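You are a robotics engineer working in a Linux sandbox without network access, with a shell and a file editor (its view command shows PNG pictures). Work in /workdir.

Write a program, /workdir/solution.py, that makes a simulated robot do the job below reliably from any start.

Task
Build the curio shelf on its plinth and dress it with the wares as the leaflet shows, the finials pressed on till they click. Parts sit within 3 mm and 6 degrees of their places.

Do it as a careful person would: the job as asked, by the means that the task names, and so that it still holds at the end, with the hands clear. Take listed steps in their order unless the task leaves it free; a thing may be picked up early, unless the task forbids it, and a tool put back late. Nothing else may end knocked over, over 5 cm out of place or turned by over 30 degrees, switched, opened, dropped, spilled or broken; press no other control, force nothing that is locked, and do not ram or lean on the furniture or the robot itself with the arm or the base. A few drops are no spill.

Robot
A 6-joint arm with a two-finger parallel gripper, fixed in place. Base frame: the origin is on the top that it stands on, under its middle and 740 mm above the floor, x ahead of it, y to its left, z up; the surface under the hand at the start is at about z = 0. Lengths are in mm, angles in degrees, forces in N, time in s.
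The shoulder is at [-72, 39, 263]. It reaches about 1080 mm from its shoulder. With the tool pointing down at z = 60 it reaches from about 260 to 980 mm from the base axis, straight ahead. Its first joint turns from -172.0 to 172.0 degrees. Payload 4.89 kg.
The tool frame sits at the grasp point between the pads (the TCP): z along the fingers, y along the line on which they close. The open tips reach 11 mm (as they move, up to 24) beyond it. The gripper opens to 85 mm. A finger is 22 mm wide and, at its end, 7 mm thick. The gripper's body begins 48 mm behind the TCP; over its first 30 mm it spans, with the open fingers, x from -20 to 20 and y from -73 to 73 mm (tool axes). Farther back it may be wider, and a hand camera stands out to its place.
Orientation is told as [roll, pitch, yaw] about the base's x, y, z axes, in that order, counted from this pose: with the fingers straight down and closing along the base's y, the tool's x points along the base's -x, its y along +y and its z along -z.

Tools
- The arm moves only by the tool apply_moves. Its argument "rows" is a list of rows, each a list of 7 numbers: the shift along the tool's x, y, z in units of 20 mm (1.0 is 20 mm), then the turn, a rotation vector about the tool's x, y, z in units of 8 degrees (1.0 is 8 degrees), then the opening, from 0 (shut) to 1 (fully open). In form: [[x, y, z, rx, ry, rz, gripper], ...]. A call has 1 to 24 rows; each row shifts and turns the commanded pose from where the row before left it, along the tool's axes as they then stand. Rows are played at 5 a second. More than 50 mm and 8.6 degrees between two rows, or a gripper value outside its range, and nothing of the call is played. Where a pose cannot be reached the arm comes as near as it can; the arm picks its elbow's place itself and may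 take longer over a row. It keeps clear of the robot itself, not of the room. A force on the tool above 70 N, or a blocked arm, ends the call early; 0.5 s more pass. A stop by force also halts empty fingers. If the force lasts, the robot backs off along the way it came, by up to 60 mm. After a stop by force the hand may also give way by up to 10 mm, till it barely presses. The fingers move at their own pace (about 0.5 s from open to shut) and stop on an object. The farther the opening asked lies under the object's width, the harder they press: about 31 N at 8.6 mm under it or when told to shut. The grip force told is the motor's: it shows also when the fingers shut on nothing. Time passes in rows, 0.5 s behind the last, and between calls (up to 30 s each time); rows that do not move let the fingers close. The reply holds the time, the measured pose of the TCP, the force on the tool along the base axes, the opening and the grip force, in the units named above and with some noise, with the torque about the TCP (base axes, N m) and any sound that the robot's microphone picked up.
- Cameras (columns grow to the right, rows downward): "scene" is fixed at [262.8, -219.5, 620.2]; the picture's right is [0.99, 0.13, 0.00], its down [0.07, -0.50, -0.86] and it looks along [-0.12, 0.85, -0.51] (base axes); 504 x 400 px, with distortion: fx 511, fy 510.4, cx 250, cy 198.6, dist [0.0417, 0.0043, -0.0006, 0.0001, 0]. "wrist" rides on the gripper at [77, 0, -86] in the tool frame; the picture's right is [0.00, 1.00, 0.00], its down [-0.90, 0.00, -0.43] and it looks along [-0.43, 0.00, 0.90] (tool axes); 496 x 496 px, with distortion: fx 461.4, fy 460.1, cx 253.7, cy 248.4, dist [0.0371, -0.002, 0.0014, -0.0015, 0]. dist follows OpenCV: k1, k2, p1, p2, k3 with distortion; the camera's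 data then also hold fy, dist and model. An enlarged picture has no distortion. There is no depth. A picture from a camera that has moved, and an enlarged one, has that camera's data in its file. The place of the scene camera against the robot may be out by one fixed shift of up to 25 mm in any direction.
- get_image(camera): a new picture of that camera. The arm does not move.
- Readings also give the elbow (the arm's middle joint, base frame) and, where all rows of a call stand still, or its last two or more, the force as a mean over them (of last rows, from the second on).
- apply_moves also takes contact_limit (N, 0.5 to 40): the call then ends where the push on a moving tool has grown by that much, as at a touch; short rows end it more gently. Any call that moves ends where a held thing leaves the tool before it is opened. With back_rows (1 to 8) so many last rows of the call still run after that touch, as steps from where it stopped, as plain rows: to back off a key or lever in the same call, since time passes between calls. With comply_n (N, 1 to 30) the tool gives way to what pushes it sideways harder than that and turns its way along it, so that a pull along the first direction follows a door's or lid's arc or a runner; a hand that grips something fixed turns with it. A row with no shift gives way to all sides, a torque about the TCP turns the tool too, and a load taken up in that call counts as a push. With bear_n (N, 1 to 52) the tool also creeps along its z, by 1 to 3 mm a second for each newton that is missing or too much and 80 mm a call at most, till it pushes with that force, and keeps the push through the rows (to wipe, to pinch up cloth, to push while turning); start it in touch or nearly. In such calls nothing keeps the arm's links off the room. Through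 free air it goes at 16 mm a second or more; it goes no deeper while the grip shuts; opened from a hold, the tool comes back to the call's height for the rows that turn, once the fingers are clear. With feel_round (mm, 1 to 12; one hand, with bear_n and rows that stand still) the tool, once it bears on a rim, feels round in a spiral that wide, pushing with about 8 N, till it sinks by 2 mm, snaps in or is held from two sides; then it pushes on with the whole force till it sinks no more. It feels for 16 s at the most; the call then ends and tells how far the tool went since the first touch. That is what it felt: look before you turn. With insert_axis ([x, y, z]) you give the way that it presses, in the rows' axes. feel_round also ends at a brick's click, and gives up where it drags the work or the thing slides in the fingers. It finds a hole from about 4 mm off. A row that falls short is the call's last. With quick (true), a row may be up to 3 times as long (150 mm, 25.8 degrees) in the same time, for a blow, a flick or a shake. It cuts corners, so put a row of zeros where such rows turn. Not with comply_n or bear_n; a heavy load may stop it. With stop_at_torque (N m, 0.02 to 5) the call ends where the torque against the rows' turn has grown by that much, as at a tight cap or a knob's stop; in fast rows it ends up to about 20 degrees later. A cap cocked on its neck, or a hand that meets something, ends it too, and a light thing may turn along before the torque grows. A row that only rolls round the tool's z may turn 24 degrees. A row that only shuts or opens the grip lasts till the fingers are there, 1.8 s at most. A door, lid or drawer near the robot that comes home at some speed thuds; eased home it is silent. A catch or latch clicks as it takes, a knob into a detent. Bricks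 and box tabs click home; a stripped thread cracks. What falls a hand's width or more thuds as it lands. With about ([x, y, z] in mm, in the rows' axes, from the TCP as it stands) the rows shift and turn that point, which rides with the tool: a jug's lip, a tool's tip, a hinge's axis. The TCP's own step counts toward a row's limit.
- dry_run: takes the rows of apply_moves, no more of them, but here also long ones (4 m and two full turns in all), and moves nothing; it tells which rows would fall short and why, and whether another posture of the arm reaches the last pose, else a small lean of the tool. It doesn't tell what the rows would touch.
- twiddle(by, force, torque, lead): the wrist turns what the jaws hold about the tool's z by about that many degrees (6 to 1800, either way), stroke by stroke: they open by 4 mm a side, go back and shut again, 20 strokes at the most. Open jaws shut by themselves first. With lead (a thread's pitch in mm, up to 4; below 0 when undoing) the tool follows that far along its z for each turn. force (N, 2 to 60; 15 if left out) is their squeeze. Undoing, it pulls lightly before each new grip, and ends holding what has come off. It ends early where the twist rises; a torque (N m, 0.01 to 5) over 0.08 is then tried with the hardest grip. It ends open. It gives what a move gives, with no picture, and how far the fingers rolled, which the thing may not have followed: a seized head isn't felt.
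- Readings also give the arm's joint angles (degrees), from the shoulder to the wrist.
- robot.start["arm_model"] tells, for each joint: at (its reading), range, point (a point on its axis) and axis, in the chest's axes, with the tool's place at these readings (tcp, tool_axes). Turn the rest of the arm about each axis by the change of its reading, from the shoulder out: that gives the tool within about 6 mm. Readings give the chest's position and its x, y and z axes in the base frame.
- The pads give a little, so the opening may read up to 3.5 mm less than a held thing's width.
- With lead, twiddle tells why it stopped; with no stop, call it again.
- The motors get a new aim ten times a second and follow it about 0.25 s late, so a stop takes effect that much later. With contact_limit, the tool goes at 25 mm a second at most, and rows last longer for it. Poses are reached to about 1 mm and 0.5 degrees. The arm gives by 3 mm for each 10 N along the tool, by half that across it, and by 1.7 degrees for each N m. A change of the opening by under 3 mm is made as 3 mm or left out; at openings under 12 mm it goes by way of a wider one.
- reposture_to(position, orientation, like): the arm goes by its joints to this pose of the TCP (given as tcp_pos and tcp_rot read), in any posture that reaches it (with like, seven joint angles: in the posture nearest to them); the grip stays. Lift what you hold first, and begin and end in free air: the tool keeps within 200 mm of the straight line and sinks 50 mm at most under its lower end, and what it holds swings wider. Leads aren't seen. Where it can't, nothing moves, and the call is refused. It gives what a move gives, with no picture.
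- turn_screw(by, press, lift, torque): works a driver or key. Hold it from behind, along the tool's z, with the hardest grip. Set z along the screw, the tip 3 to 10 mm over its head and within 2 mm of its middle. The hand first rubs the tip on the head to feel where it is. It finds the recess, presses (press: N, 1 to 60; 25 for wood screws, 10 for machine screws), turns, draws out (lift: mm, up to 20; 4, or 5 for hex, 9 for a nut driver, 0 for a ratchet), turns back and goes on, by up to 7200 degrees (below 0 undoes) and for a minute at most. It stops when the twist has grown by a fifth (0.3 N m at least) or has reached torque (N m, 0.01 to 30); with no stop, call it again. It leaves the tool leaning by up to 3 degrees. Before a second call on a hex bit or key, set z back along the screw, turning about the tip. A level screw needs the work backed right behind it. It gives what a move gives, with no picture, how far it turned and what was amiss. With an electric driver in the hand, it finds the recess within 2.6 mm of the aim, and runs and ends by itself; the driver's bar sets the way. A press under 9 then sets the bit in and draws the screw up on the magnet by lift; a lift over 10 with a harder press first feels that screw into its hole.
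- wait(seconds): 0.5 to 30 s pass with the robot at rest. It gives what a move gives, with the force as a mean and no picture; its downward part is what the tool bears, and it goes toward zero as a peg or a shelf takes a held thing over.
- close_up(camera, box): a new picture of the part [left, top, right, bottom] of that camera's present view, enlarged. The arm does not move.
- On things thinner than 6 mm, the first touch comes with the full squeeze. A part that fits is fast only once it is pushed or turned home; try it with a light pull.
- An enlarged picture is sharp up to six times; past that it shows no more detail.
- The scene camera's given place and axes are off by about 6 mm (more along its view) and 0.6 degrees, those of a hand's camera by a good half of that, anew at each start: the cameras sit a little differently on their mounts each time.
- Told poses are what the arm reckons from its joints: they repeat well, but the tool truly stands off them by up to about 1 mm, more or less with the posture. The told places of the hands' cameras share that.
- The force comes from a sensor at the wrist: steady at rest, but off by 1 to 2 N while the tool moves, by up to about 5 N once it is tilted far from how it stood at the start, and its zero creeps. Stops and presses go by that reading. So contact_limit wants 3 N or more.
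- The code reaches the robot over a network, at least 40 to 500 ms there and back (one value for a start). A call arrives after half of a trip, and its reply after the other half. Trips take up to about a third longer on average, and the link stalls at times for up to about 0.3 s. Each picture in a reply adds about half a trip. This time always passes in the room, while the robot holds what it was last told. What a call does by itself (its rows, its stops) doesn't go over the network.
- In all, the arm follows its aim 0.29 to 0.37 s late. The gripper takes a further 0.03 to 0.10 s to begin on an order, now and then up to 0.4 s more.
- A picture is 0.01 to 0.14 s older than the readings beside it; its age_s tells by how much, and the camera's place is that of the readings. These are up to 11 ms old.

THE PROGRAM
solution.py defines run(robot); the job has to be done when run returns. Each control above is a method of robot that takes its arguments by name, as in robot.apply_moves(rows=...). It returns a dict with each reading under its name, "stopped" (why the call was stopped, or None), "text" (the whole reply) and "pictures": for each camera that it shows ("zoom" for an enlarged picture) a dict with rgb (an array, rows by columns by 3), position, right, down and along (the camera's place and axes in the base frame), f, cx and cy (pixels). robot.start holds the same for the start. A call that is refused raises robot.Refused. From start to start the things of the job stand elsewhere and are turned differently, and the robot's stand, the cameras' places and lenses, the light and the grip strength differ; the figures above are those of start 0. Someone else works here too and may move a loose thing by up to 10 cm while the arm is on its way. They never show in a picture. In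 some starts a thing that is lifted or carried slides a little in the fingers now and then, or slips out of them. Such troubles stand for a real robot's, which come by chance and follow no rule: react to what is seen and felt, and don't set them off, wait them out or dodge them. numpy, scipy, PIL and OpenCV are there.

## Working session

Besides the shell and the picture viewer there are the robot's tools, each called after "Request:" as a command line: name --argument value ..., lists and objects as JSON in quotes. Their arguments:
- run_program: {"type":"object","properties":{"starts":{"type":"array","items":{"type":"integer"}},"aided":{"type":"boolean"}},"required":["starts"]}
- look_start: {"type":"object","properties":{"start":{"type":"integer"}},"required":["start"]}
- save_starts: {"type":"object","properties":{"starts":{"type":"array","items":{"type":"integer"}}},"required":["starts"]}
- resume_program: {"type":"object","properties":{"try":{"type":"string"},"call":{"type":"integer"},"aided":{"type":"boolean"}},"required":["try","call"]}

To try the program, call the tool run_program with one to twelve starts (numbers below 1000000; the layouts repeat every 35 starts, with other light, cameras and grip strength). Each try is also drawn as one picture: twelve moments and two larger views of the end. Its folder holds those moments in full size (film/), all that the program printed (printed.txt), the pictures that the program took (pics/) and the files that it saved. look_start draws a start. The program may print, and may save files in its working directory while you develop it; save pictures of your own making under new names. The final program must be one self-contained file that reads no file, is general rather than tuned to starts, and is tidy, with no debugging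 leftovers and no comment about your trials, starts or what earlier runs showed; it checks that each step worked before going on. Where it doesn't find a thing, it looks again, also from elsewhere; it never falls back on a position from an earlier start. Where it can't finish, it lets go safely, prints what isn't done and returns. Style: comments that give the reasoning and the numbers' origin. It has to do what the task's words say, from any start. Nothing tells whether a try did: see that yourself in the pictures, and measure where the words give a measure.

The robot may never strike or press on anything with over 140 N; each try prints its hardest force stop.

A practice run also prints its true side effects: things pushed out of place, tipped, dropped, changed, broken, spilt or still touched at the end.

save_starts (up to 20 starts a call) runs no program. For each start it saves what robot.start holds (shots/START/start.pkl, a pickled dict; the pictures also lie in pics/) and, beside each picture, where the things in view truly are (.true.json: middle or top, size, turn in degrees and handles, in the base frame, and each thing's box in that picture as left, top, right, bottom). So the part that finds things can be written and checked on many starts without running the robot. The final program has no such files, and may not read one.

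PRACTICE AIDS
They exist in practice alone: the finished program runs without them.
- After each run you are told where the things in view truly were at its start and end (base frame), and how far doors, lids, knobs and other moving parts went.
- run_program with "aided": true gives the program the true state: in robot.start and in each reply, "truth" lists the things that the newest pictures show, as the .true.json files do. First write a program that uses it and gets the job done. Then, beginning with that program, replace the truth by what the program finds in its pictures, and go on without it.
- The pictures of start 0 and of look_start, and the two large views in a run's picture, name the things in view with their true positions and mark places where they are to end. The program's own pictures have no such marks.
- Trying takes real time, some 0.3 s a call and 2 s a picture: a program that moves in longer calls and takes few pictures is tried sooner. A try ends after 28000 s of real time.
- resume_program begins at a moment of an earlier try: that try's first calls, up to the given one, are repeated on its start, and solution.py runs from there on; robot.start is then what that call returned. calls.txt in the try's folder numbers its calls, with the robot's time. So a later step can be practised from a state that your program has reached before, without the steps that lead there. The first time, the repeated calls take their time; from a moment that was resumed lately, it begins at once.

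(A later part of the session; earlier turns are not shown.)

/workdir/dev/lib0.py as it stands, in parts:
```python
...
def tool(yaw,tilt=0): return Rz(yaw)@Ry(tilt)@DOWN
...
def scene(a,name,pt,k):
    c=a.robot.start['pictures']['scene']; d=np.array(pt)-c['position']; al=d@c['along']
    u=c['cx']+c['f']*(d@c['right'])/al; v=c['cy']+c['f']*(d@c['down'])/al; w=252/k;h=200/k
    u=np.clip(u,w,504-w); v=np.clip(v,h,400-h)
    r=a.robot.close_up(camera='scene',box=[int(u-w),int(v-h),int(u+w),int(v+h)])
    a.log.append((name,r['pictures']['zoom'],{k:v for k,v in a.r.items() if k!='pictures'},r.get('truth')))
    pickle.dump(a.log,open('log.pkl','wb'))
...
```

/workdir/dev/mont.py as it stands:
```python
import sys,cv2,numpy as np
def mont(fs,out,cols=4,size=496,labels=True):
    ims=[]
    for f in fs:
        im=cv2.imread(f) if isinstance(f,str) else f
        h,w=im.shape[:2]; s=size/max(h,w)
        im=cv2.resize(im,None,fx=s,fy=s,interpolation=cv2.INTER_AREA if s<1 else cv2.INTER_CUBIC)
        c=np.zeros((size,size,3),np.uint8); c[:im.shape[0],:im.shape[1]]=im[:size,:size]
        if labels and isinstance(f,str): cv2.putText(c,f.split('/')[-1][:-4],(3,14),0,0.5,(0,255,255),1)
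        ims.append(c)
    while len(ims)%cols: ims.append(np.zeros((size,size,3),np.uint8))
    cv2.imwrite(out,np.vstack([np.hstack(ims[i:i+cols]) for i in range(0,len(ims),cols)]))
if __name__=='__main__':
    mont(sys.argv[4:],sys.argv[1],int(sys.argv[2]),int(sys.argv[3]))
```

View /workdir/v/a.png

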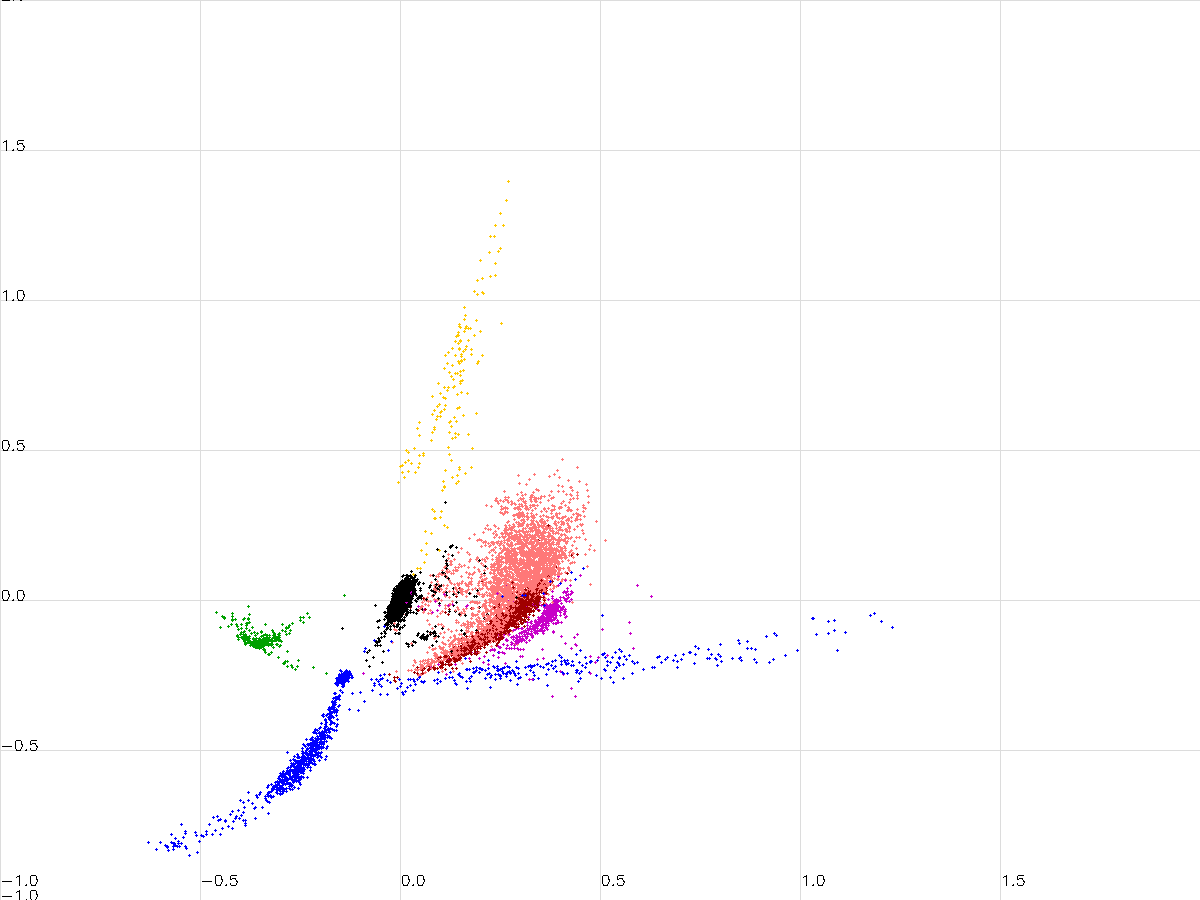

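```bash
cd /workdir/dev; cat > a_shapes.py <<'E'
"""Builds the curio shelf on its plinth and dresses it, in the order of the leaflet.

The hand camera finds every part by fitting a model of its edges to pictures: on the table, in
the fingers and in its place. Lengths are in mm, angles in degrees, forces in N.
"""
import itertools
from collections import namedtuple

import cv2
import numpy as np
from scipy.ndimage import distance_transform_edt, map_coordinates
from scipy.spatial import ConvexHull
from scipy.spatial.transform import Rotation

# ------------------------------------------------------------------------------------------------
# Poses (4 x 4 matrices)
# ------------------------------------------------------------------------------------------------

X, Y, Z = np.eye(3)


def unit(v):
    return v / np.maximum(np.linalg.norm(v, axis=-1, keepdims=True), 1e-9)


def pose(position=(0, 0, 0), axes=np.eye(3)):
    T = np.eye(4)
    T[:3, :3], T[:3, 3] = axes, position
    return T


def shift(x, y, z):
    return pose((x, y, z))


def turn(axis, degrees=1.0):
    """A turn about the origin by the rotation vector axis * degrees."""
    return pose(axes=cv2.Rodrigues(np.radians(np.asarray(axis, float) * degrees))[0])


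def inverse(T):
    return pose(-T[:3, :3].T @ T[:3, 3], T[:3, :3].T)


def carry(T, points):
    return np.asarray(points, float) @ T[:3, :3].T + T[:3, 3]


def turn_vector(T):
    return Rotation.from_matrix(T[:3, :3]).as_rotvec(degrees=True)


def nudged(T, change):
    """T shifted by change[:3] and turned by change[3:], both along its own axes."""
    return T @ shift(*change[:3]) @ turn(change[3:])


def difference(A, B):
    """The change with which nudged(A, change) is B."""
    D = inverse(A) @ B
    return np.r_[D[:3, 3], turn_vector(D)]


def heading(v):
    return np.degrees(np.arctan2(v[1], v[0]))


def angle_between(u, v):
    return np.degrees(np.arccos(np.clip(unit(u) @ unit(v), -1, 1)))


def apart(A, B):
    return np.linalg.norm(A[:3, 3] - B[:3, 3])


# ------------------------------------------------------------------------------------------------
# Shapes of the parts (sizes measured in close pictures of the kit)
# ------------------------------------------------------------------------------------------------

SMOOTH, CREASE, RIM = 0, 1, 2       # an edge shows only in outline / always / as the rim of a hole


def block(xs, ys, zs):
    return np.array(list(itertools.product(xs, ys, zs)), float)


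def ring(radius, z, count=32):
    a = np.arange(count) * 2 * np.pi / count
    return np.column_stack([radius * np.cos(a), radius * np.sin(a), np.full(count, float(z))])


def turned(*profile):
    """A convex solid of revolution about z, from (radius, z) pairs."""
    return np.vstack([ring(r, z) for r, z in profile])


def tube(*stations):
    """A chain of convex pieces along (x, z, radius) stations in the plane y = 0."""
    S = np.array(stations, float)
    along = unit(np.gradient(S[:, :2], axis=0))
    rings = [np.array([x, 0, z]) + ring(r, 0, 12)[:, :2] @ np.array([[-dz, 0, dx], [0, 1, 0]])
             for (x, z, r), (dx, dz) in zip(S, along)]
    return [np.vstack(pair) for pair in zip(rings, rings[1:])]


class Shape:
    """A union of convex solids, with the rims of its holes given as (polygon, face normal).

    It keeps points along all edges, about 3 mm apart, which are what is fitted to pictures.
    """

    def __init__(self, colour, solids, rims=()):
        self.colour, self.solids, self.rims = colour, solids, list(rims)
        hulls = [ConvexHull(s) for s in solids]
        self.planes = [np.unique(h.equations.round(5), axis=0) for h in hulls]
        self.corners = np.vstack(solids)
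        self.low, self.high = self.corners.min(0), self.corners.max(0)
        self.middle = (self.low + self.high) / 2
        self.radius = np.linalg.norm(self.corners - self.middle, axis=1).max()

        rows = []
        for index, hull in enumerate(hulls):
            own = np.vstack([self._edge_points(*edge) for edge in self._hull_edges(hull)])
            others = self.planes[:index] + self.planes[index + 1:]
            rows.append(own[self.depth(own[:, :3], others) < -0.05])    # seams are no edges
        for polygon, normal in self.rims:
            for a, b in zip(polygon, np.roll(polygon, -1, axis=0)):
                away = unit((a + b) / 2 - polygon.mean(0))
                rows.append(self._edge_points(a, b, normal, normal, away, RIM))
        rows = np.vstack(rows)
        self.point, self.step, self.face1, self.face2, self.inward = np.split(rows[:, :15], 5, 1)
        self.kind = rows[:, 15].astype(int)

        # Points well inside, for colour checks, and points on the skin, for clearances.
        inside = np.random.default_rng(0).uniform(self.low, self.high, (4000, 3))
        self.core = inside[self.depth(inside) > 1.5][:150]
        _, first = np.unique((self.point / 9).round(), axis=0, return_index=True)
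        self.skin = self.point[first]

    @staticmethod
    def _hull_edges(hull):
        for i, (corners, neighbours) in enumerate(zip(hull.simplices, hull.neighbors)):
            for opposite, j in enumerate(neighbours):
                n1, n2 = hull.equations[i, :3], hull.equations[j, :3]
                if i < j and n1 @ n2 < 0.9999:
                    a, b = hull.points[np.delete(corners, opposite)]
                    # Faces under 55 degrees apart (chamfers) are shaded too much alike to show.
                    yield a, b, n1, n2, -unit(n1 + n2), CREASE if n1 @ n2 < 0.57 else SMOOTH

    @staticmethod
    def _edge_points(a, b, face1, face2, inward, kind):
        count = max(1, round(np.linalg.norm(b - a) / 3))
        points = a + (np.arange(count)[:, None] + 0.5) / count * (b - a)
        rest = np.r_[(b - a) / count, face1, face2, inward, kind]
        return np.column_stack([points, np.tile(rest, (count, 1))])

    def depth(self, points, planes=None):
        """How far points lie inside the shape; negative outside."""
        depth = np.full(len(points), -np.inf)
        for p in self.planes if planes is None else planes:
            depth = np.maximum(depth, -(points @ p[:, :3].T + p[:, 3]).max(1))
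        return depth

    def hides(self, points, eye, grow):
        """Which points the shape, grown by so many mm, hides from the eye."""
        hidden = np.zeros(len(points), bool)
        rays = eye - points
        t = np.clip(((self.middle - points) * rays).sum(1) / (rays ** 2).sum(1), 0, 1)
        near = np.linalg.norm(points + t[:, None] * rays - self.middle, axis=1) < self.radius + 5
        if near.any():
            for p in self.planes:
                height = points[near] @ p[:, :3].T + p[:, 3] - grow
                rate = rays[near] @ p[:, :3].T
                t = -height / np.where(np.abs(rate) < 1e-9, 1e-9, rate)
                enters = np.where(rate < -1e-9, t, 0).max(1)
                leaves = np.where(rate >= -1e-9, t, 1).min(1)
                hidden[near] |= np.maximum(enters, 0) < np.minimum(leaves, 1)
        return hidden


def slot(x, z, normal=Z):
    """The rim of an 8.8 x 28.8 mm slot: 0.4 mm of play round a tenon."""
    corners = [(-4.4, -14.4), (4.4, -14.4), (4.4, 14.4), (-4.4, 14.4)]
    return np.array([(x + dx, y, z) for dx, y in corners]), normal


def recess(x, z, radius):
    return ring(radius, z) + x * X, Z


def upright(height, windows, radius):
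    """Origin in the middle of the lower shoulder; a chamfered 9 mm tenon at either end."""
    def tenon(shoulder, way):
        return np.vstack([block((-4, 4), (-14, 14), (shoulder, shoulder + 7.5 * way)),
                          block((-2.5, 2.5), (-12.5, 12.5), (shoulder + 9 * way,))])
    rims = [(ring(radius, 0)[:, [2, 0, 1]] + (5 * side, 0, z), side * X)
            for z in windows for side in (-1, 1)]
    body = block((-5, 5), (-29, 29), (0, height))
    return Shape("wood", [body, tenon(0, -1), tenon(height, 1)], rims)


def board(length, slots, recess_x, recess_radius=17, extras=()):
    """Origin in the middle of the underside."""
    rims = [slot(x, 10) for x in slots] + [slot(x, 0, -Z) for x in slots]
    body = block((-length / 2, length / 2), (-29, 29), (0, 10))
    return Shape("wood", [body, *extras], rims + [recess(recess_x, 10, recess_radius)])


def cup(colour):
    bowl = turned((13, 0), (17.5, 4), (20.5, 9), (22, 15), (22.4, 24))
    lip = turned((22.4, 23.5), (24, 25.8), (23.6, 27.3), (22.5, 28))
    return Shape(colour, [bowl, lip], [(ring(20.8, 26.5), Z)])


PIN_X = 92              # the top board's pins for the finials
PIN_HEIGHT = 8
PLINTH = Shape("wood", [block((-145, 145), (-42, 42), (0, 22))],
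               [slot(x, 22) for x in (-120, 0, 120)] + [recess(x, 22, 17) for x in (-60, 62)])
NAME_PLATE = block(np.arange(-18, 19, 4), (-42,), (8, 11, 14))      # on the front, at -y
SHORT, MEDIUM = upright(40, [20], 12), upright(60, [30], 17)
TALL, TALLEST = upright(90, [25, 65], 14), upright(110, [30.7, 79.3], 16)
LONG_BOARD = board(180, (-72, -44, 48, 72), 0)
SHORT_BOARD = board(130, (-49, -21, 47), 15)
TOP_BOARD = board(224, (-72, 72), 0, 22.5, [
    np.vstack([block((102.5 * s, 112 * s), (-29, 29), (10,)),
               block((109 * s, 112 * s), (-29, 29), (18,))]) for s in (-1, 1)])
VASE = Shape("celadon", [
    turned((13.5, 0), (20, 28), (23, 48), (22.5, 56), (18, 65), (9, 69)),
    turned((8.5, 68), (8.5, 76)), turned((8.5, 76), (11.5, 80), (11, 81))])
TEAPOT = Shape("wood", [
    turned((19, 0), (26, 6), (30.5, 15), (31.5, 23), (30, 32), (25.5, 41), (19, 47), (18, 49)),
    *tube((-24, 38, 4), (-35, 42, 4), (-44, 37, 3.7), (-46, 28, 3.5), (-40, 19, 3.2), (-29, 15, 3)),
    *tube((24, 20, 13), (33, 30, 9), (36, 40, 5), (38, 48, 3.5))], [(ring(14.5, 47), Z)])
LID = Shape("wood", [
    turned((13.5, 0), (13.5, 6)), turned((16.5, 6), (17, 7), (16.5, 8.5), (10, 12), (4, 14)),
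    turned((3, 14), (4.7, 18), (5, 21), (4, 25), (1.5, 27))])
FINIAL = Shape("brass", [
    turned((7.5, 0), (7.5, 9), (4.2, 11.5)), turned((4.2, 11.5), (7, 16.5), (4, 21), (0.5, 23))])
LEAFLET = Shape("white", [np.vstack([block((-210, 210), (0, 183), (0,)),
                                     block((-210, 210), (183,), (270,))])])

# The rack holds the uprights 32 mm apart, in this order, with their shoulders 18 mm up.
RACK_ORDER = (TALLEST, TALL, MEDIUM, SHORT, MEDIUM, SHORT)
RACK_PLACES = [shift(32 * i - 80, 0, 18) for i in range(6)]
RACK = Shape("wood", [block((-96, 96), (-33, 33), (0, 18))])
FULL_RACK = Shape("wood", [carry(T, solid) for T, shape in zip(RACK_PLACES, RACK_ORDER)
                           for solid in shape.solids])

E
cat > b_vision.py <<'E'
# ------------------------------------------------------------------------------------------------
# Pictures
# ------------------------------------------------------------------------------------------------

def ramp(value, zero, one):
    return np.clip((value - zero) / (one - zero), 0, 1)


def finger_reach(gap):
    """How far the tips stand beyond the TCP: they swing on 57 mm links, from 24 to 11 mm."""
    return 24 - 57.15 + np.sqrt(57.15 ** 2 - (gap / 2 - 6) ** 2)


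def finger_solids(gap):
    """Pad, its backing and the links of either finger, in the tool frame."""
    tip, y = finger_reach(gap), gap / 2
    one = [block((-11, 11), (y, y + 7.5), (tip - 38, tip)),
           block((-8, 8), (y + 7, y + 14), (tip - 42, tip - 6)),
           np.vstack([block((-20, 20), (y - 1, y + 30), (tip - 38, tip - 55)),
                      block((-20, 20), (5, 70), (-80,))])]
    return one + [solid * (1, -1, 1) for solid in one]


class View:
    """A hand camera picture without distortion, with the colours of the kit marked in it."""

    def __init__(self, picture, tool, gap, optics):
        self.optics, self.tool, self.gap = optics, tool, gap
        f = picture["f"]
        self.K = np.array([[f, 0, picture["cx"]], [0, picture.get("fy", f), picture["cy"]],
                           [0, 0, 1]])
        u, _, vt = np.linalg.svd(np.array([picture[k] for k in ("right", "down", "along")]).T)
        self.told = pose(picture["position"], u @ vt)
        rgb = np.asarray(picture["rgb"], np.float32)
        self.size = rgb.shape[1::-1]
        self.usable = np.ones(rgb.shape[:2], np.float32)
        if "dist" in picture:
            maps = cv2.initUndistortRectifyMap(self.K, np.asarray(picture["dist"], float), None,
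                                               self.K, self.size, cv2.CV_32FC1)
            rgb = cv2.remap(rgb, *maps, cv2.INTER_CUBIC, borderMode=cv2.BORDER_REPLICATE)
            self.usable = cv2.remap(self.usable, *maps, cv2.INTER_NEAREST)
        self.rgb = np.clip(rgb, 0, 255).astype(np.uint8)
        self.fingers = self.silhouette([carry(tool, s) for s in finger_solids(gap)])
        # Until the mount is calibrated the fingers may show up to 5 mm off.
        margin = int(f / 110 * (1.5 if optics.calibrated else 5))
        self.usable *= 1 - cv2.dilate(self.fingers, np.ones((2 * margin + 1,) * 2, np.uint8))
        self._cache = {}

    @property
    def camera(self):
        return self.told @ self.optics.mount_error

    def project(self, points, camera=None):
        """Pixels and depths of points in the base frame."""
        local = carry(inverse(self.camera if camera is None else camera), points)
        depth = np.maximum(local[:, 2], 1.0)
        return (local[:, :2] / depth[:, None]) * np.diag(self.K)[:2] + self.K[:2, 2], depth

    def silhouette(self, solids):
        mask = np.zeros(self.size[::-1], np.uint8)
        for solid in solids:
            pixels, depth = self.project(solid)
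            if (depth > 5).sum() > 2:
                outline = cv2.convexHull(np.round(pixels[depth > 5] * 8).astype(np.int32))
                cv2.fillConvexPoly(mask, outline, 1, shift=3)
        return mask

    @staticmethod
    def sample(image, pixels):
        p = np.asarray(pixels, np.float32).reshape(len(pixels), -1, 2)
        values = cv2.remap(image, p[..., 0], p[..., 1], cv2.INTER_LINEAR)
        return values.reshape(pixels.shape[:-1] + image.shape[2:])

    def level(self, image, z, corner, cell, cells):
        """The image as it lies on the level plane at z, on a grid of cells from a corner."""
        plane = np.array([[cell, 0, corner[0]], [0, cell, corner[1]], [0, 0, z], [0, 0, 1]])
        H = self.K @ (inverse(self.camera) @ plane)[:3]
        ahead = np.add.outer(H[2, 1] * np.arange(cells), H[2, 0] * np.arange(cells)) + H[2, 2] > 0
        flags = cv2.INTER_LINEAR | cv2.WARP_INVERSE_MAP
        return cv2.warpPerspective(image, H, (cells, cells), flags=flags) * ahead

    def chroma(self):
        """log(R/G), log(G/B) and log G. The 8 counts added keep grain in the dark from showing."""
        logs = np.log(cv2.GaussianBlur(self.rgb.astype(np.float32), (0, 0), 0.9) + 8)
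        return logs[..., 0] - logs[..., 1], logs[..., 1] - logs[..., 2], logs[..., 1]

    def shading(self):
        """The picture on a square-root scale, where edges in light and in shade count alike."""
        return cv2.GaussianBlur(np.sqrt(self.rgb.astype(np.float32) + 4), (0, 0), 0.7)

    def mask(self, colour):
        """How well each pixel matches a colour, from 0 to 1."""
        if not self._cache:
            red, yellow, light = self.chroma()
            # The table takes out the colour cast: it stands (0.14, 0.27) off grey, at hue 62.
            red, yellow = red - self.optics.table[0] + 0.14, yellow - self.optics.table[1] + 0.27
            hue, strength = np.degrees(np.arctan2(yellow, red)), np.hypot(red, yellow)
            redder = red - 0.14 - 0.35 * (yellow - 0.27)
            table = (ramp(np.abs(redder), 0.10, 0.05) * ramp(yellow, 0.08, 0.15)
                     * ramp(yellow, 0.62, 0.5))
            sure = table > 0.9
            bright = light - (np.median(light[sure]) if sure.sum() > 3000 else np.log(160))
            masks = dict(
                table=table * ramp(bright, -1.2, -0.9),
                wood=ramp(redder, 0.05, 0.12) * ramp(hue, 2, 9) * ramp(hue, 60, 52),
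                red=ramp(np.abs(hue), 18, 11) * ramp(strength, 0.1, 0.25),
                blue=ramp(np.abs(hue + 115), 50, 35) * ramp(strength, 0.08, 0.16),
                celadon=ramp(np.abs((hue - 150 + 180) % 360 - 180), 55, 40)
                * ramp(strength, 0.07, 0.14),
                white=ramp(strength, 0.15, 0.09) * ramp(bright, -0.9, -0.6),
                brass=ramp(np.abs(hue - 76), 18, 12) * ramp(strength, 0.48, 0.62),
                dark=ramp(bright, -0.55, -0.75) * ramp(strength, 0.22, 0.15))
            self._cache = {k: (m * 255).astype(np.uint8) for k, m in masks.items()}
        return self._cache[colour].astype(np.float32) / 255 * self.usable


class Optics:
    """What is learnt about the hand camera in a run: its mount's error and the table's colour."""

    def __init__(self):
        self.mount_error = np.eye(4)
        self.calibrated = False
        self.table = (0.14, 0.29)

    def learn_table(self, views):
        """The table is the commonest light, yellowish colour."""
        red, yellow, light = np.concatenate(
            [np.array(v.chroma())[:, ::4, ::4].reshape(3, -1) for v in views], axis=1)
        near = (np.abs(red - 0.15) < 0.14) & (np.abs(yellow - 0.42) < 0.27) & (light > np.log(80))
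        if near.any():
            self.table = (float(np.median(red[near])), float(np.median(yellow[near])))


# ------------------------------------------------------------------------------------------------
# Fitting shapes to pictures
# ------------------------------------------------------------------------------------------------

# support: the share of the visible edges that the pictures show where the model has them;
# fill: the share of the body that has its colour; seen: the length of visible edge, in mm.
Fit = namedtuple("Fit", "pose support fill seen")
Match = namedtuple("Match", "points normals aims weights found")

EDGE_CONTRAST = 0.22    # least step of the shading per pixel; grain and wood figure stay under it


def visible_edges(view, shape, T, others):
    """Indices of the shape's edge points that show in the view, and which are on its outline."""
    eye = carry(inverse(T), view.camera[:3, 3])
    to_eye = unit(eye - shape.point)
    facing1, facing2 = (to_eye * shape.face1).sum(1), (to_eye * shape.face2).sum(1)
    outline = (facing1 > 0) != (facing2 > 0)
    inner = (shape.kind != SMOOTH) & (np.minimum(facing1, facing2) > 0.04)
    index = np.flatnonzero(outline | inner)
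    if len(index):
        index = index[view.sample(view.usable, view.project(carry(T, shape.point[index]))[0]) > 0.99]
    if len(index):
        index = index[~shape.hides(shape.point[index], eye, -0.2)]
    for other, U in others:
        if len(index):
            eye = carry(inverse(U), view.camera[:3, 3])
            points = carry(inverse(U) @ T, shape.point[index])
            # Started 1.5 mm towards the eye, a ray doesn't count what the part merely touches.
            index = index[~other.hides(points + 1.5 * unit(eye - points), eye, 0.2)]
    return index, outline[index]


class EdgeSearch:
    """The steps of shading found across each of a shape's visible edges in one view."""

    def __init__(self, view, shape, T, others, reach):
        self.view = view
        index, outline = visible_edges(view, shape, T, others)
        self.points = shape.point[index]
        if not len(index):
            return
        self.pixels, depth = view.project(carry(T, self.points))
        step = view.project(carry(T, self.points + shape.step[index]))[0] - self.pixels
        inward = view.project(carry(T, self.points + shape.inward[index]))[0] - self.pixels
        self.scale = view.K[0, 0] / depth                                   # pixels per mm
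        self.length = np.linalg.norm(step, axis=1) / self.scale
        along = unit(step)
        self.normals = along[:, ::-1] * (1, -1)
        self.normals *= np.where((self.normals * inward).sum(1) > 0, -1, 1)[:, None]

        half = int(np.clip(reach * np.median(self.scale), 3, 45)) + 3
        self.offsets = np.arange(-half, half + 1.0)
        lines = self.pixels[:, None] + self.offsets[:, None] * self.normals[:, None]
        shading = view.shading()
        profile = sum(view.sample(shading, lines + k * along[:, None]) for k in (-1.5, 0, 1.5)) / 3
        change = np.linalg.norm(np.gradient(profile, axis=1), axis=2)
        # The part's side of an edge can't be table, nor can the other side of a crease.
        table = view.sample(view.mask("table"), lines)
        change_ok = 1 - np.roll(table, 2, axis=1)
        crease = ~outline & (shape.kind[index] == CREASE)
        change_ok[crease] *= 1 - np.roll(table, -2, axis=1)[crease]
        before, after = np.roll(change, 1, axis=1), np.roll(change, -1, axis=1)
        peak = (change >= before) & (change > after) & (change > EDGE_CONTRAST) & (change_ok > 0.3)
        peak &= view.sample(view.usable, lines) > 0.99
        peak[:, :2] = peak[:, -2:] = False
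        self.strength = peak * np.sqrt(np.minimum(change, 2.0)) * change_ok
        self.places = self.offsets + 0.5 * (before - after) / np.minimum(
            before - 2 * change + after, -1e-6) * peak

    def misses(self, T, camera=None):
        """How many pixels each step lies from the model's edge at pose T."""
        moved = self.view.project(carry(T, self.points), camera)[0] - self.pixels
        return self.places - (moved * self.normals).sum(1)[:, None]

    def best(self, T, spread):
        """For each edge point the likeliest step within about spread mm: its place and weight."""
        width = np.maximum(spread * self.scale, 0.8)[:, None]
        likely = self.strength / (1 + (self.misses(T) / width) ** 2) ** 2
        rows, pick = np.arange(len(likely)), likely.argmax(1)
        weight = likely[rows, pick] * self.length / np.maximum(width[:, 0], 1) ** 2
        return self.places[rows, pick], weight

    def residuals(self, T, places, camera=None):
        moved = self.view.project(carry(T, self.points), camera)[0] - self.pixels
        return (moved * self.normals).sum(1) - places

    def supported(self, T):
        """The length of edge with a step within 0.6 mm (1.3 pixels at least) of it."""
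        close = np.abs(self.misses(T)) < np.maximum(0.6 * self.scale, 1.3)[:, None]
        return self.length[(close & (self.strength > 0)).any(1)].sum()


def newton_step(residuals, count):
    """One Gauss-Newton step from zero for a function of count numbers."""
    now = residuals(np.zeros(count))
    jacobian = np.column_stack([(residuals(0.01 * e) - now) / 0.01 for e in np.eye(count)])
    return -np.linalg.lstsq(jacobian, now, rcond=None)[0]


def search_edges(views, shape, T, others, reach):
    searches = [EdgeSearch(view, shape, T, others, reach) for view in views]
    return [s for s in searches if len(s.points)]


def colour_fill(views, shape, T, others=()):
    """The share of the shape's body, as far as it is in sight, that has its colour."""
    right = total = 0.0
    points = carry(T, shape.core)
    for view in views:
        pixels = view.project(points)[0]
        seen = view.sample(view.usable, pixels)
        for other, U in others:
            seen *= ~other.hides(carry(inverse(U), points), carry(inverse(U), view.camera[:3, 3]), 0)
        right += view.sample(view.mask(shape.colour), pixels) @ seen
        total += seen.sum()
    return right / max(total, 1)


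def fit(views, shape, start, freedom, others=(), reach=4.0):
    """Fits the shape's edges to the views, from a pose that is up to reach mm off.

    freedom tells how far the pose may stray from start along and about its own axes, as six
    standard deviations or as a 6 x 6 matrix that whitens the change. others are (shape, pose)
    pairs that may hide it.
    """
    whiten = np.diag(1 / np.asarray(freedom, float)) if np.ndim(freedom) == 1 else freedom
    T = start
    for spreads in ([0.7 * reach, 0.5 * reach, 0.35 * reach], [0.25 * reach, 0.15 * reach, 0.3, 0.2]):
        searches = search_edges(views, shape, T, others, 1.5 * spreads[0] + 0.5)
        if not searches:
            return Fit(start, 0.0, 0.0, 0.0)
        for spread in np.repeat(spreads, 2):
            picks = [s.best(T, spread) for s in searches]

            def residuals(change):
                U = nudged(T, change)
                # Neighbouring points err together, so 10 mm of edge count as one measurement.
                edges = [s.residuals(U, places) * np.sqrt(weight / 10)
                         for s, (places, weight) in zip(searches, picks)]
                return np.concatenate(edges + [whiten @ difference(start, U)])
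            T = nudged(T, newton_step(residuals, 6))
    seen = sum(s.length.sum() for s in searches)
    support = sum(s.supported(T) for s in searches) / max(seen, 1)
    return Fit(T, support, colour_fill(views, shape, T, others), seen)


def on_level(T, height=0.5, lean=0.15):
    """The freedom of a thing that rests on a level top: it may only slide and turn about z."""
    R = T[:3, :3]
    return np.diag(1 / np.array([50, 50, height, lean, lean, 30])) @ np.kron(np.eye(2), R)


def calibrate(optics, views, shape, T, others):
    """Finds the error of the camera's mount, and the pose of a shape that all the views show."""
    poses = [fit([view], shape, T, on_level(T, 3, 0.3), others, 7.0).pose for view in views]
    searches = [(s, s.best(U, 0.3)) for view, U in zip(views, poses)
                for s in search_edges([view], shape, U, others, 1.0)]
    start = T
    for spread in (None, None, None, 1.0, 0.6, 0.4, 0.3):
        if spread:
            searches = [(s, s.best(T, spread)) for s, _ in searches]

        def residuals(change):
            U, error = nudged(T, change[:6]), nudged(optics.mount_error, change[6:])
            edges = [s.residuals(U, places, s.view.told @ error) * np.sqrt(weight / 10)
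                     for s, (places, weight) in searches]
            # The mount is said to be off by some 3.5 mm and 0.35 degrees.
            mount = difference(np.eye(4), error) / (3, 3, 3, 0.3, 0.3, 0.3)
            return np.concatenate(edges + [mount, on_level(start, 0.2, 0.05) @ difference(start, U)])
        change = newton_step(residuals, 12)
        T, optics.mount_error = nudged(T, change[:6]), nudged(optics.mount_error, change[6:])
    optics.calibrated = True
    return T


def candidates(views, shape, rest, centre, radius, count, yaws):
    """Likely poses within radius of centre, for a shape that rests as in the pose rest.

    Three level slices of the shape are slid over maps of where the views have its colour at
    those heights; its colour in a band round a slice counts against a place.
    """
    cell = 2.0 if shape.radius < 200 else 5.0
    corners = carry(rest, shape.corners)
    reach = int((np.hypot(*corners[:, :2].T).max() + 10) / cell) + 1
    cells = 2 * (int(radius / cell) + reach) + 1
    corner = np.asarray(centre[:2]) - cell * (cells // 2)
    grid = np.mgrid[-reach:reach + 1, -reach:reach + 1][::-1].reshape(2, -1).T * cell
    low, high = corners[:, 2].min(), min(corners[:, 2].max(), 90 + rest[2, 3])
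    masks = [(v.mask(shape.colour), v.mask("table"), v.usable) for v in views]
    layers = []
    for z in low + (high - low) * np.array([0.2, 0.5, 0.8]):
        own, table, seen = sum(np.array([v.level(m, z, corner, cell, cells) for m in three])
                               for v, three in zip(views, masks))
        # Table seen through a place rules it out; another colour may only stand before it.
        occupied = own / (own + 3 * table + 0.4 * np.maximum(seen - own - table, 0) + 0.02)
        points = carry(inverse(rest), np.column_stack([grid, np.full(len(grid), z)]))
        inside = (shape.depth(points) > 0).reshape(2 * reach + 1, -1)
        if inside.any():
            away = distance_transform_edt(~inside) * cell
            band = (away > cell) & (away < 5 + 2 * cell)
            layers.append((occupied.astype(np.float32), inside, band))
    inside_area, band_area = (sum(layer[k].sum() for layer in layers) for k in (1, 2))
    best, best_yaw = -1.0, 0.0
    for yaw in yaws:
        spin = cv2.getRotationMatrix2D((reach, reach), -float(yaw), 1)
        score = 0
        for occupied, inside, band in layers:
            kernel = (inside / inside_area - 0.7 * band / band_area).astype(np.float32)
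            score += cv2.matchTemplate(occupied, cv2.warpAffine(kernel, spin, kernel.shape),
                                       cv2.TM_CCORR)
        best_yaw, best = np.where(score > best, yaw, best_yaw), np.maximum(score, best)
    found = []
    while len(found) < count and best.max() > 0.25:
        row, column = np.unravel_index(best.argmax(), best.shape)
        x, y = corner + cell * (np.array([column, row]) + reach)
        found.append(shift(x, y, 0) @ turn(Z, best_yaw[row, column]) @ rest)
        cv2.circle(best, (int(column), int(row)), int(max(12, 0.4 * shape.radius) / cell), -1, -1)
    return found

E
cat > dv.py <<'E'
"""offline helpers"""
import pickle,time,sys,os
HERE=os.path.dirname(os.path.abspath(__file__))
for f in ('a_shapes.py','b_vision.py','c_arm.py','d_world.py','e_job.py'):
    if os.path.exists(f'{HERE}/{f}'): exec(compile(open(f'{HERE}/{f}').read(),f,'exec'))
from mont import mont
np.set_printoptions(precision=2,suppress=True,linewidth=200)
def told(r): return pose(r['tcp_pos'],Rotation.from_euler('xyz',r['tcp_rot'],degrees=True).as_matrix()@np.diag([-1.,1,-1]))
def oldviews(path,optics):
    return [View(p,told(r),r['finger_gap'],optics) for n,p,r,t in pickle.load(open(path,'rb')) if p is not None and n not in('grip','arm')]
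def overlay(view,items,k=2,crop=None):
    im=cv2.resize(view.rgb[...,::-1].copy(),None,fx=k,fy=k,interpolation=cv2.INTER_CUBIC)
    allp=[]
    for j,(shape,T) in enumerate(items):
        idx,o=visible_edges(view,shape,T,[it for i,it in enumerate(items) if i!=j])
        if not len(idx): continue
        px=(view.project(carry(T,shape.point[idx]))[0]+.5)*k-.5
        if j==0: allp=px
        for p,oo in zip(px,o): cv2.circle(im,(int(p[0]*8),int(p[1]*8)),8,(0,255,0) if oo else (255,255,0),-1,cv2.LINE_AA,3)
    c,_=cv2.findContours(cv2.resize(view.fingers,None,fx=k,fy=k),0,1); cv2.drawContours(im,c,-1,(255,0,255),1)
    if crop and len(allp):
        m=(allp.min(0)+allp.max(0))/2; h=(allp.max(0)-allp.min(0)).max()/2+crop
        x0,y0=np.maximum(m-h,0).astype(int); im=im[y0:int(m[1]+h),x0:int(m[0]+h)]
    return im
E
cat > t1.py <<'E'
t0=__import__('time').time()
from dv import *
print(time.time()-t0)
op=Optics()
V5=oldviews('../runs/005_start20/log.pkl',op); V7=oldviews('../runs/007_start20/log.pkl',op)
op.learn_table(V5); print(op.table)
T=shift(256,624,0)@turn(Z,36)
t0=time.time()
vs=V5[:5]+[V5[6]]+V7[-4:-2]
T=calibrate(op,vs,PLINTH,T,[]); print(time.time()-t0, T[:3,3],heading(T[:,0]),difference(np.eye(4),op.mount_error))
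for v in vs:
    f=fit([v],PLINTH,T,on_level(T)); print(difference(T,f.pose),f[1:])
pickle.dump(op.mount_error,open('mount20.pkl','wb'))
mont([overlay(v,[(PLINTH,T)]) for v in [V5[0],V5[3]]+V7[-4:]],'../v/a.png',3,600)
E
python3 t1.py
```

```text
0.6033132076263428
(0.15637588500976562, 0.2638661861419678)
0.3041386604309082 [254.93 623.    -0.35] 35.93598336866431 [-0.85 -2.14  0.54 -0.06 -0.36 -0.02]
[ 0.07  0.1   0.12  0.01  0.   -0.03] (np.float64(0.9400665736754255), np.float32(0.9991888), np.float64(1092.915761980758))
[ 0.01  0.24 -0.09  0.01  0.01  0.03] (np.float64(0.9792571856007435), np.float32(1.0), np.float64(603.8440580667059))
[-0.2   0.27 -0.16  0.01 -0.02  0.02] (np.float64(0.9708774139322441), np.float32(0.98600566), np.float64(622.2959491302031))
[ 0.27 -0.14  0.07 -0.07 -0.01 -0.03] (np.float64(0.7423280339220645), np.float32(1.0), np.float64(1036.671306089124))
[ 0.08 -0.17 -0.06  0.02 -0.01 -0.01] (np.float64(0.8546311433305618), np.float32(0.9995419), np.float64(797.4079915815648))
[-0.28 -0.56 -0.14  0.01  0.02  0.09] (np.float64(0.8600481583389127), np.float32(0.99915004), np.float64(539.383308444771))
[ 0.11  0.28 -0.17 -0.   -0.03  0.12] (np.float64(0.9139072585973087), np.float32(0.9860483), np.float64(533.8238959184514))
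[ 0.11 -0.   -0.08 -0.04  0.    0.  ] (np.float64(0.7974002523119673), np.float32(1.0), np.float64(841.2084712034382))
```

View /workdir/v/a.png

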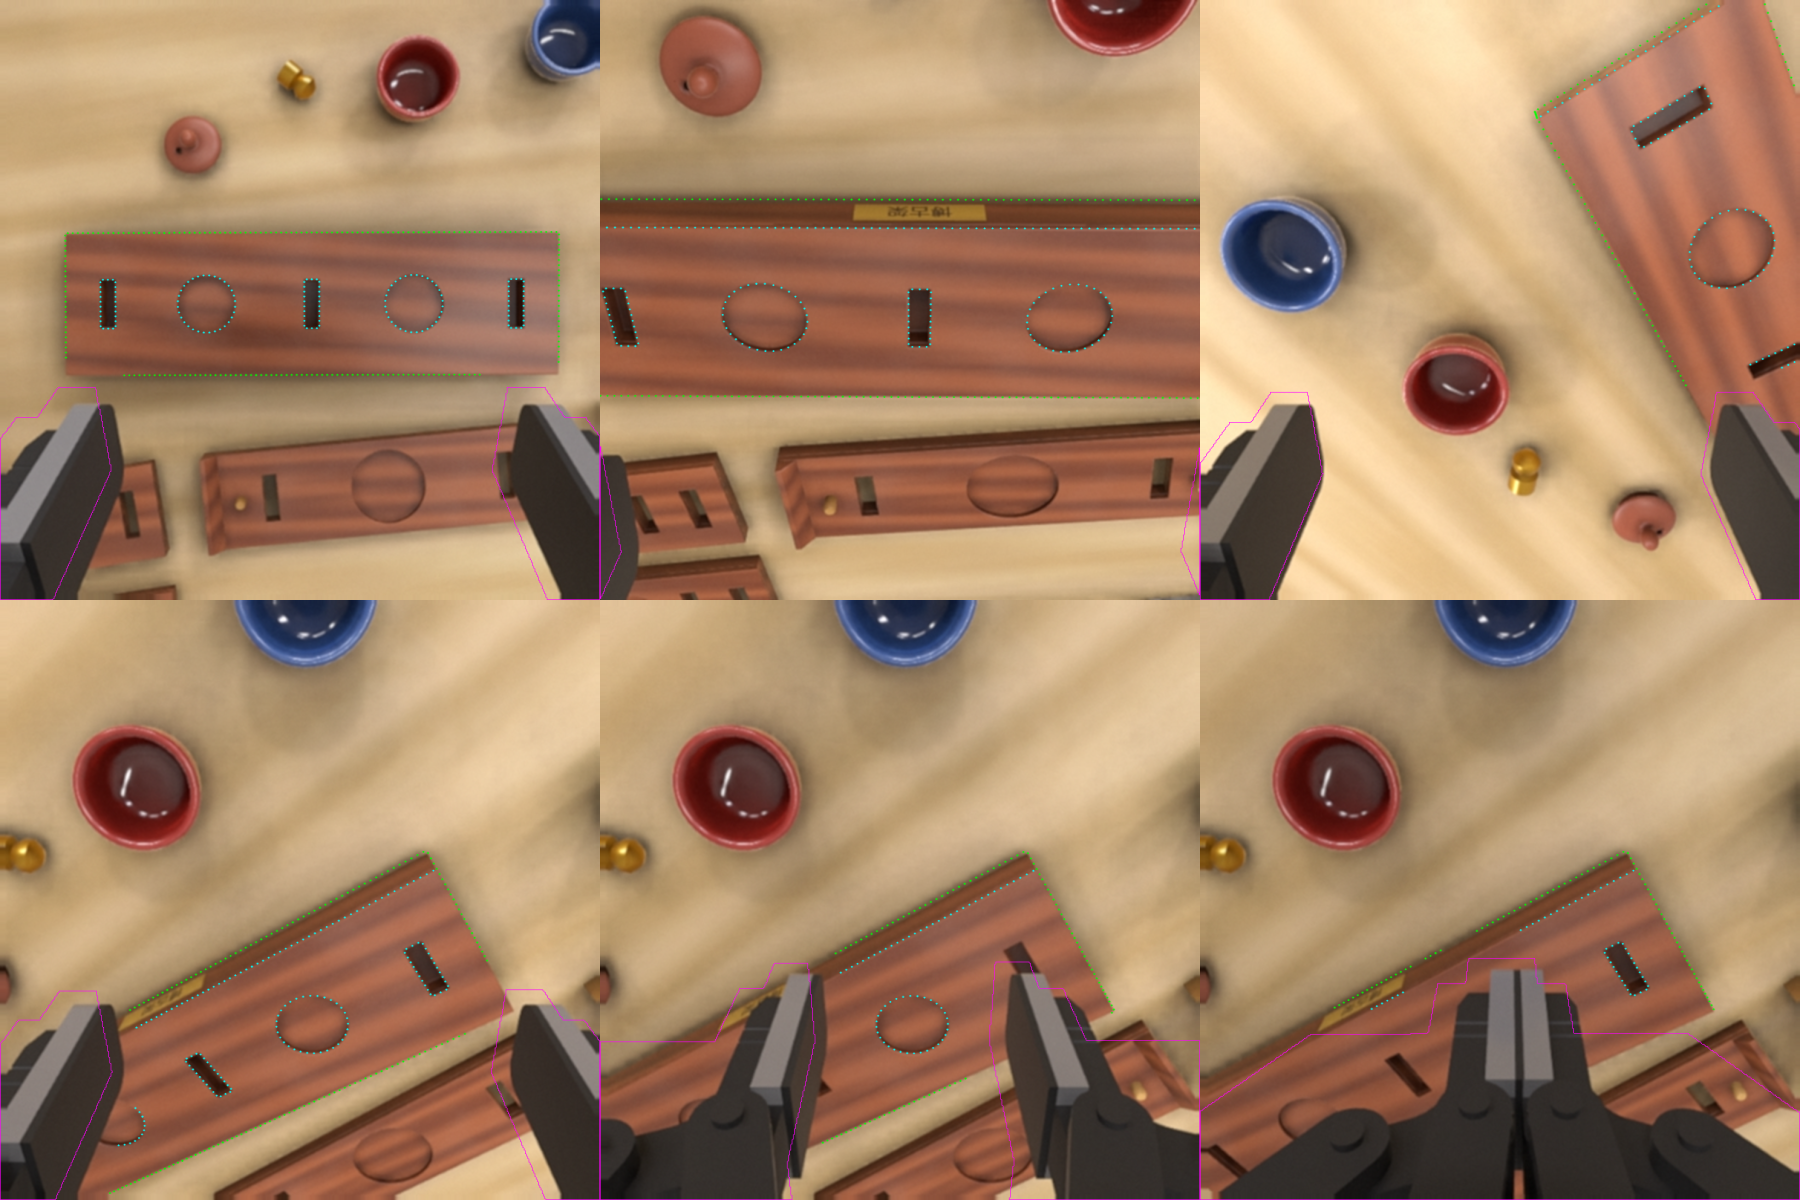

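```bash
cd /workdir/dev; cat > t2.py <<'E'
from dv import *
for r in ('005_start20','007_start20','008_start19'):
    op=Optics(); V=oldviews(f'../runs/{r}/log.pkl',op)
    M=np.array([difference(np.eye(4),inverse(v.tool)@v.told) for v in V]); print(r,M.mean(0),M.std(0))
    print(M[:14,:3].T)
    op.learn_table(V)
    T=shift(256,624,0)@turn(Z,36) if '20' in r else shift(191,588,0)@turn(Z,46)
    vs=[v for v in V if fit([v],PLINTH,T,on_level(T,3),reach=7).seen>400]
    T=calibrate(op,vs,PLINTH,T,[]); print(len(vs), T[:3,3],heading(T[:,0]),difference(np.eye(4),op.mount_error))
    print(np.array([difference(T,fit([v],PLINTH,T,on_level(T)).pose) for v in vs]))
    v=V[-1]; g=v.rgb.astype(float).mean(2); print(v.gap,v.K[0],[np.flatnonzero(np.diff((g[y]<90).astype(int))) for y in (380,400)], [np.flatnonzero(np.diff(v.silhouette([carry(v.tool,s) for s in finger_solids(v.gap)])[y])) for y in (380,400)])
E
python3 t2.py
```

```text
005_start20 [ 77.07   0.9  -85.43 -20.02 -19.91  88.38] [0.51 0.44 0.24 0.08 0.06 0.05]
[[ 76.57  76.69  76.76  77.13  76.72  76.89  76.76  77.85  77.85  77.77  77.62  77.04  76.26]
 [  1.05   1.1    1.16   1.21   0.94   1.42   1.46   0.25   0.07   0.18   0.99   0.96   0.91]
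 [-85.22 -85.28 -85.24 -85.91 -85.58 -85.58 -85.21 -85.4  -85.62 -85.63 -85.65 -85.39 -84.94]]
6 [252.54 623.18  -0.11] 35.83656552066683 [ 0.03 -0.22  0.54  0.02 -0.22  0.07]
[[ 0.12  0.01  0.    0.01  0.02 -0.02]
 [ 0.06  0.14 -0.29  0.01  0.05  0.04]
 [-0.09  0.18 -0.16  0.   -0.01  0.03]
 [ 0.43 -0.15  0.17 -0.05 -0.01 -0.03]
 [ 0.03 -0.32 -0.04  0.02  0.    0.01]
 [-0.26 -0.51 -0.13  0.01  0.02  0.12]]
85.0 [637.5   0.  255.2] [array([  8,  42,  49,  53,  55,  58, 137, 315, 379, 383, 388, 392, 429, 446, 457, 474, 484]), array([ 40, 140, 178, 192, 221, 235, 322, 400, 413, 436, 442, 453, 467, 478])] [array([ 21, 482]), array([ 25, 479])]
007_start20 [ 77.5    0.77 -85.81 -19.98 -19.91  88.43] [0.48 0.73 0.3  0.09 0.07 0.04]
[[ 78.15  77.98  77.42  77.08  76.68  77.41  77.04  77.21  77.24  78.56  78.07  77.18  77.95  77.29]
 [  0.02   0.02   1.06   1.47   1.18   1.32   1.33   1.37   1.44  -0.4   -0.2    1.09  -0.78   1.15]
 [-86.47 -86.47 -85.69 -85.46 -85.83 -85.81 -85.79 -85.92 -85.72 -86.13 -85.67 -85.67 -85.57 -85.57]]
4 [254.8  623.23  -0.02] 36.006813630015245 [-1.29 -2.3  -0.03 -0.15 -0.26 -0.05]
[[ 0.06 -0.04 -0.09 -0.01 -0.05 -0.07]
 [ 0.05  0.17 -0.07 -0.   -0.03  0.1 ]
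 [ 0.01 -0.06  0.15 -0.    0.02  0.01]
 [-0.13 -0.15  0.1   0.02  0.   -0.02]]
0.0 [461.4   0.  253.7] [array([ 23,  62, 103, 120, 151, 194, 205, 236, 259, 267, 289, 319, 382, 407, 423, 425, 450, 463]), array([ 24,  46,  77, 119, 140, 168, 187, 202, 322, 344, 369, 380, 385, 406, 417, 420, 440, 447, 450, 464, 476])] [array([ 84, 427]), array([ 57, 455])]
008_start19 [ 77.19   0.98 -85.48 -19.96 -19.99  88.36] [0.68 0.36 0.31 0.04 0.03 0.04]
[[ 78.15  77.83  77.33  76.87  76.27  76.11  76.74  76.95  77.65  78.  ]
 [  0.52   0.55   1.09   1.35   1.25   1.27   1.22   1.34   0.81   0.38]
 [-85.4  -85.6  -85.83 -85.37 -85.57 -86.13 -85.45 -85.21 -85.   -85.21]]
6 [190.08 587.58  -0.03] 46.02863172695342 [-0.66  2.04 -4.21 -0.15  0.32  0.12]
[[-0.04 -0.09 -0.04  0.    0.   -0.03]
 [ 0.09  0.25 -0.06  0.    0.01 -0.11]
 [-0.17 -0.01 -0.04 -0.   -0.03  0.08]
 [ 0.14  0.29 -0.05  0.   -0.02  0.21]
 [ 0.19  0.04 -0.18 -0.01  0.03 -0.07]
 [-0.   -0.16 -0.05  0.01 -0.    0.13]]
85.2 [461.4   0.  253.7] [array([ 24,  26,  27,  43,  45,  46, 307, 409, 487, 488]), array([ 12,  15,  16,  17,  19,  22,  27,  35, 312, 415])] [array([100, 404]), array([ 91, 413])]
```

```bash
cd /workdir/dev; cat > t2.py <<'E'
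from dv import *
for r in ('005_start20','007_start20','008_start19','008_start23','008_start12'):
    op=Optics(); V=oldviews(f'../runs/{r}/log.pkl',op)
    A=np.vstack([np.hstack([v.tool[:3,:3],np.eye(3)]) for v in V]); b=np.concatenate([v.told[:3,3]-v.tool[:3,3] for v in V])
    x=np.linalg.lstsq(A,b,rcond=None)[0]; print(r,x,(A@x-b).std())
    print('   ',np.mean([(inverse(v.tool)@v.told)[:3,:3] for v in V],0).round(4).tolist())
E
python3 t2.py
```

```text
005_start20 [ 76.65   0.   -86.04  -0.8   -0.98  -0.46] 0.1517008923451782
    [[0.0004, -0.9029, -0.4299], [1.0, -0.0002, 0.0012], [-0.0012, -0.4299, 0.9029]]
007_start20 [ 76.75  -0.06 -86.17  -1.    -0.89  -0.6 ] 0.15967794959794684
    [[-0.0006, -0.9031, -0.4294], [1.0, -0.0009, 0.0006], [-0.0009, -0.4294, 0.9031]]
008_start19 [ 76.82  -0.04 -85.97  -1.31  -0.38  -0.42] 0.14245075375393287
    [[0.0002, -0.9028, -0.4301], [1.0, 0.0003, -0.0002], [0.0003, -0.4301, 0.9028]]
008_start23 [ 76.81   0.02 -86.12   0.65   1.14  -0.49] 0.11849616157913499
    [[0.0006, -0.9027, -0.4303], [1.0, 0.0003, 0.0007], [-0.0005, -0.4303, 0.9027]]
008_start12 [ 76.84  -0.02 -86.25   1.    -0.31  -0.6 ] 0.1425867030390803
    [[0.0002, -0.9027, -0.4302], [1.0, 0.001, -0.0017], [0.002, -0.4302, 0.9027]]
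```

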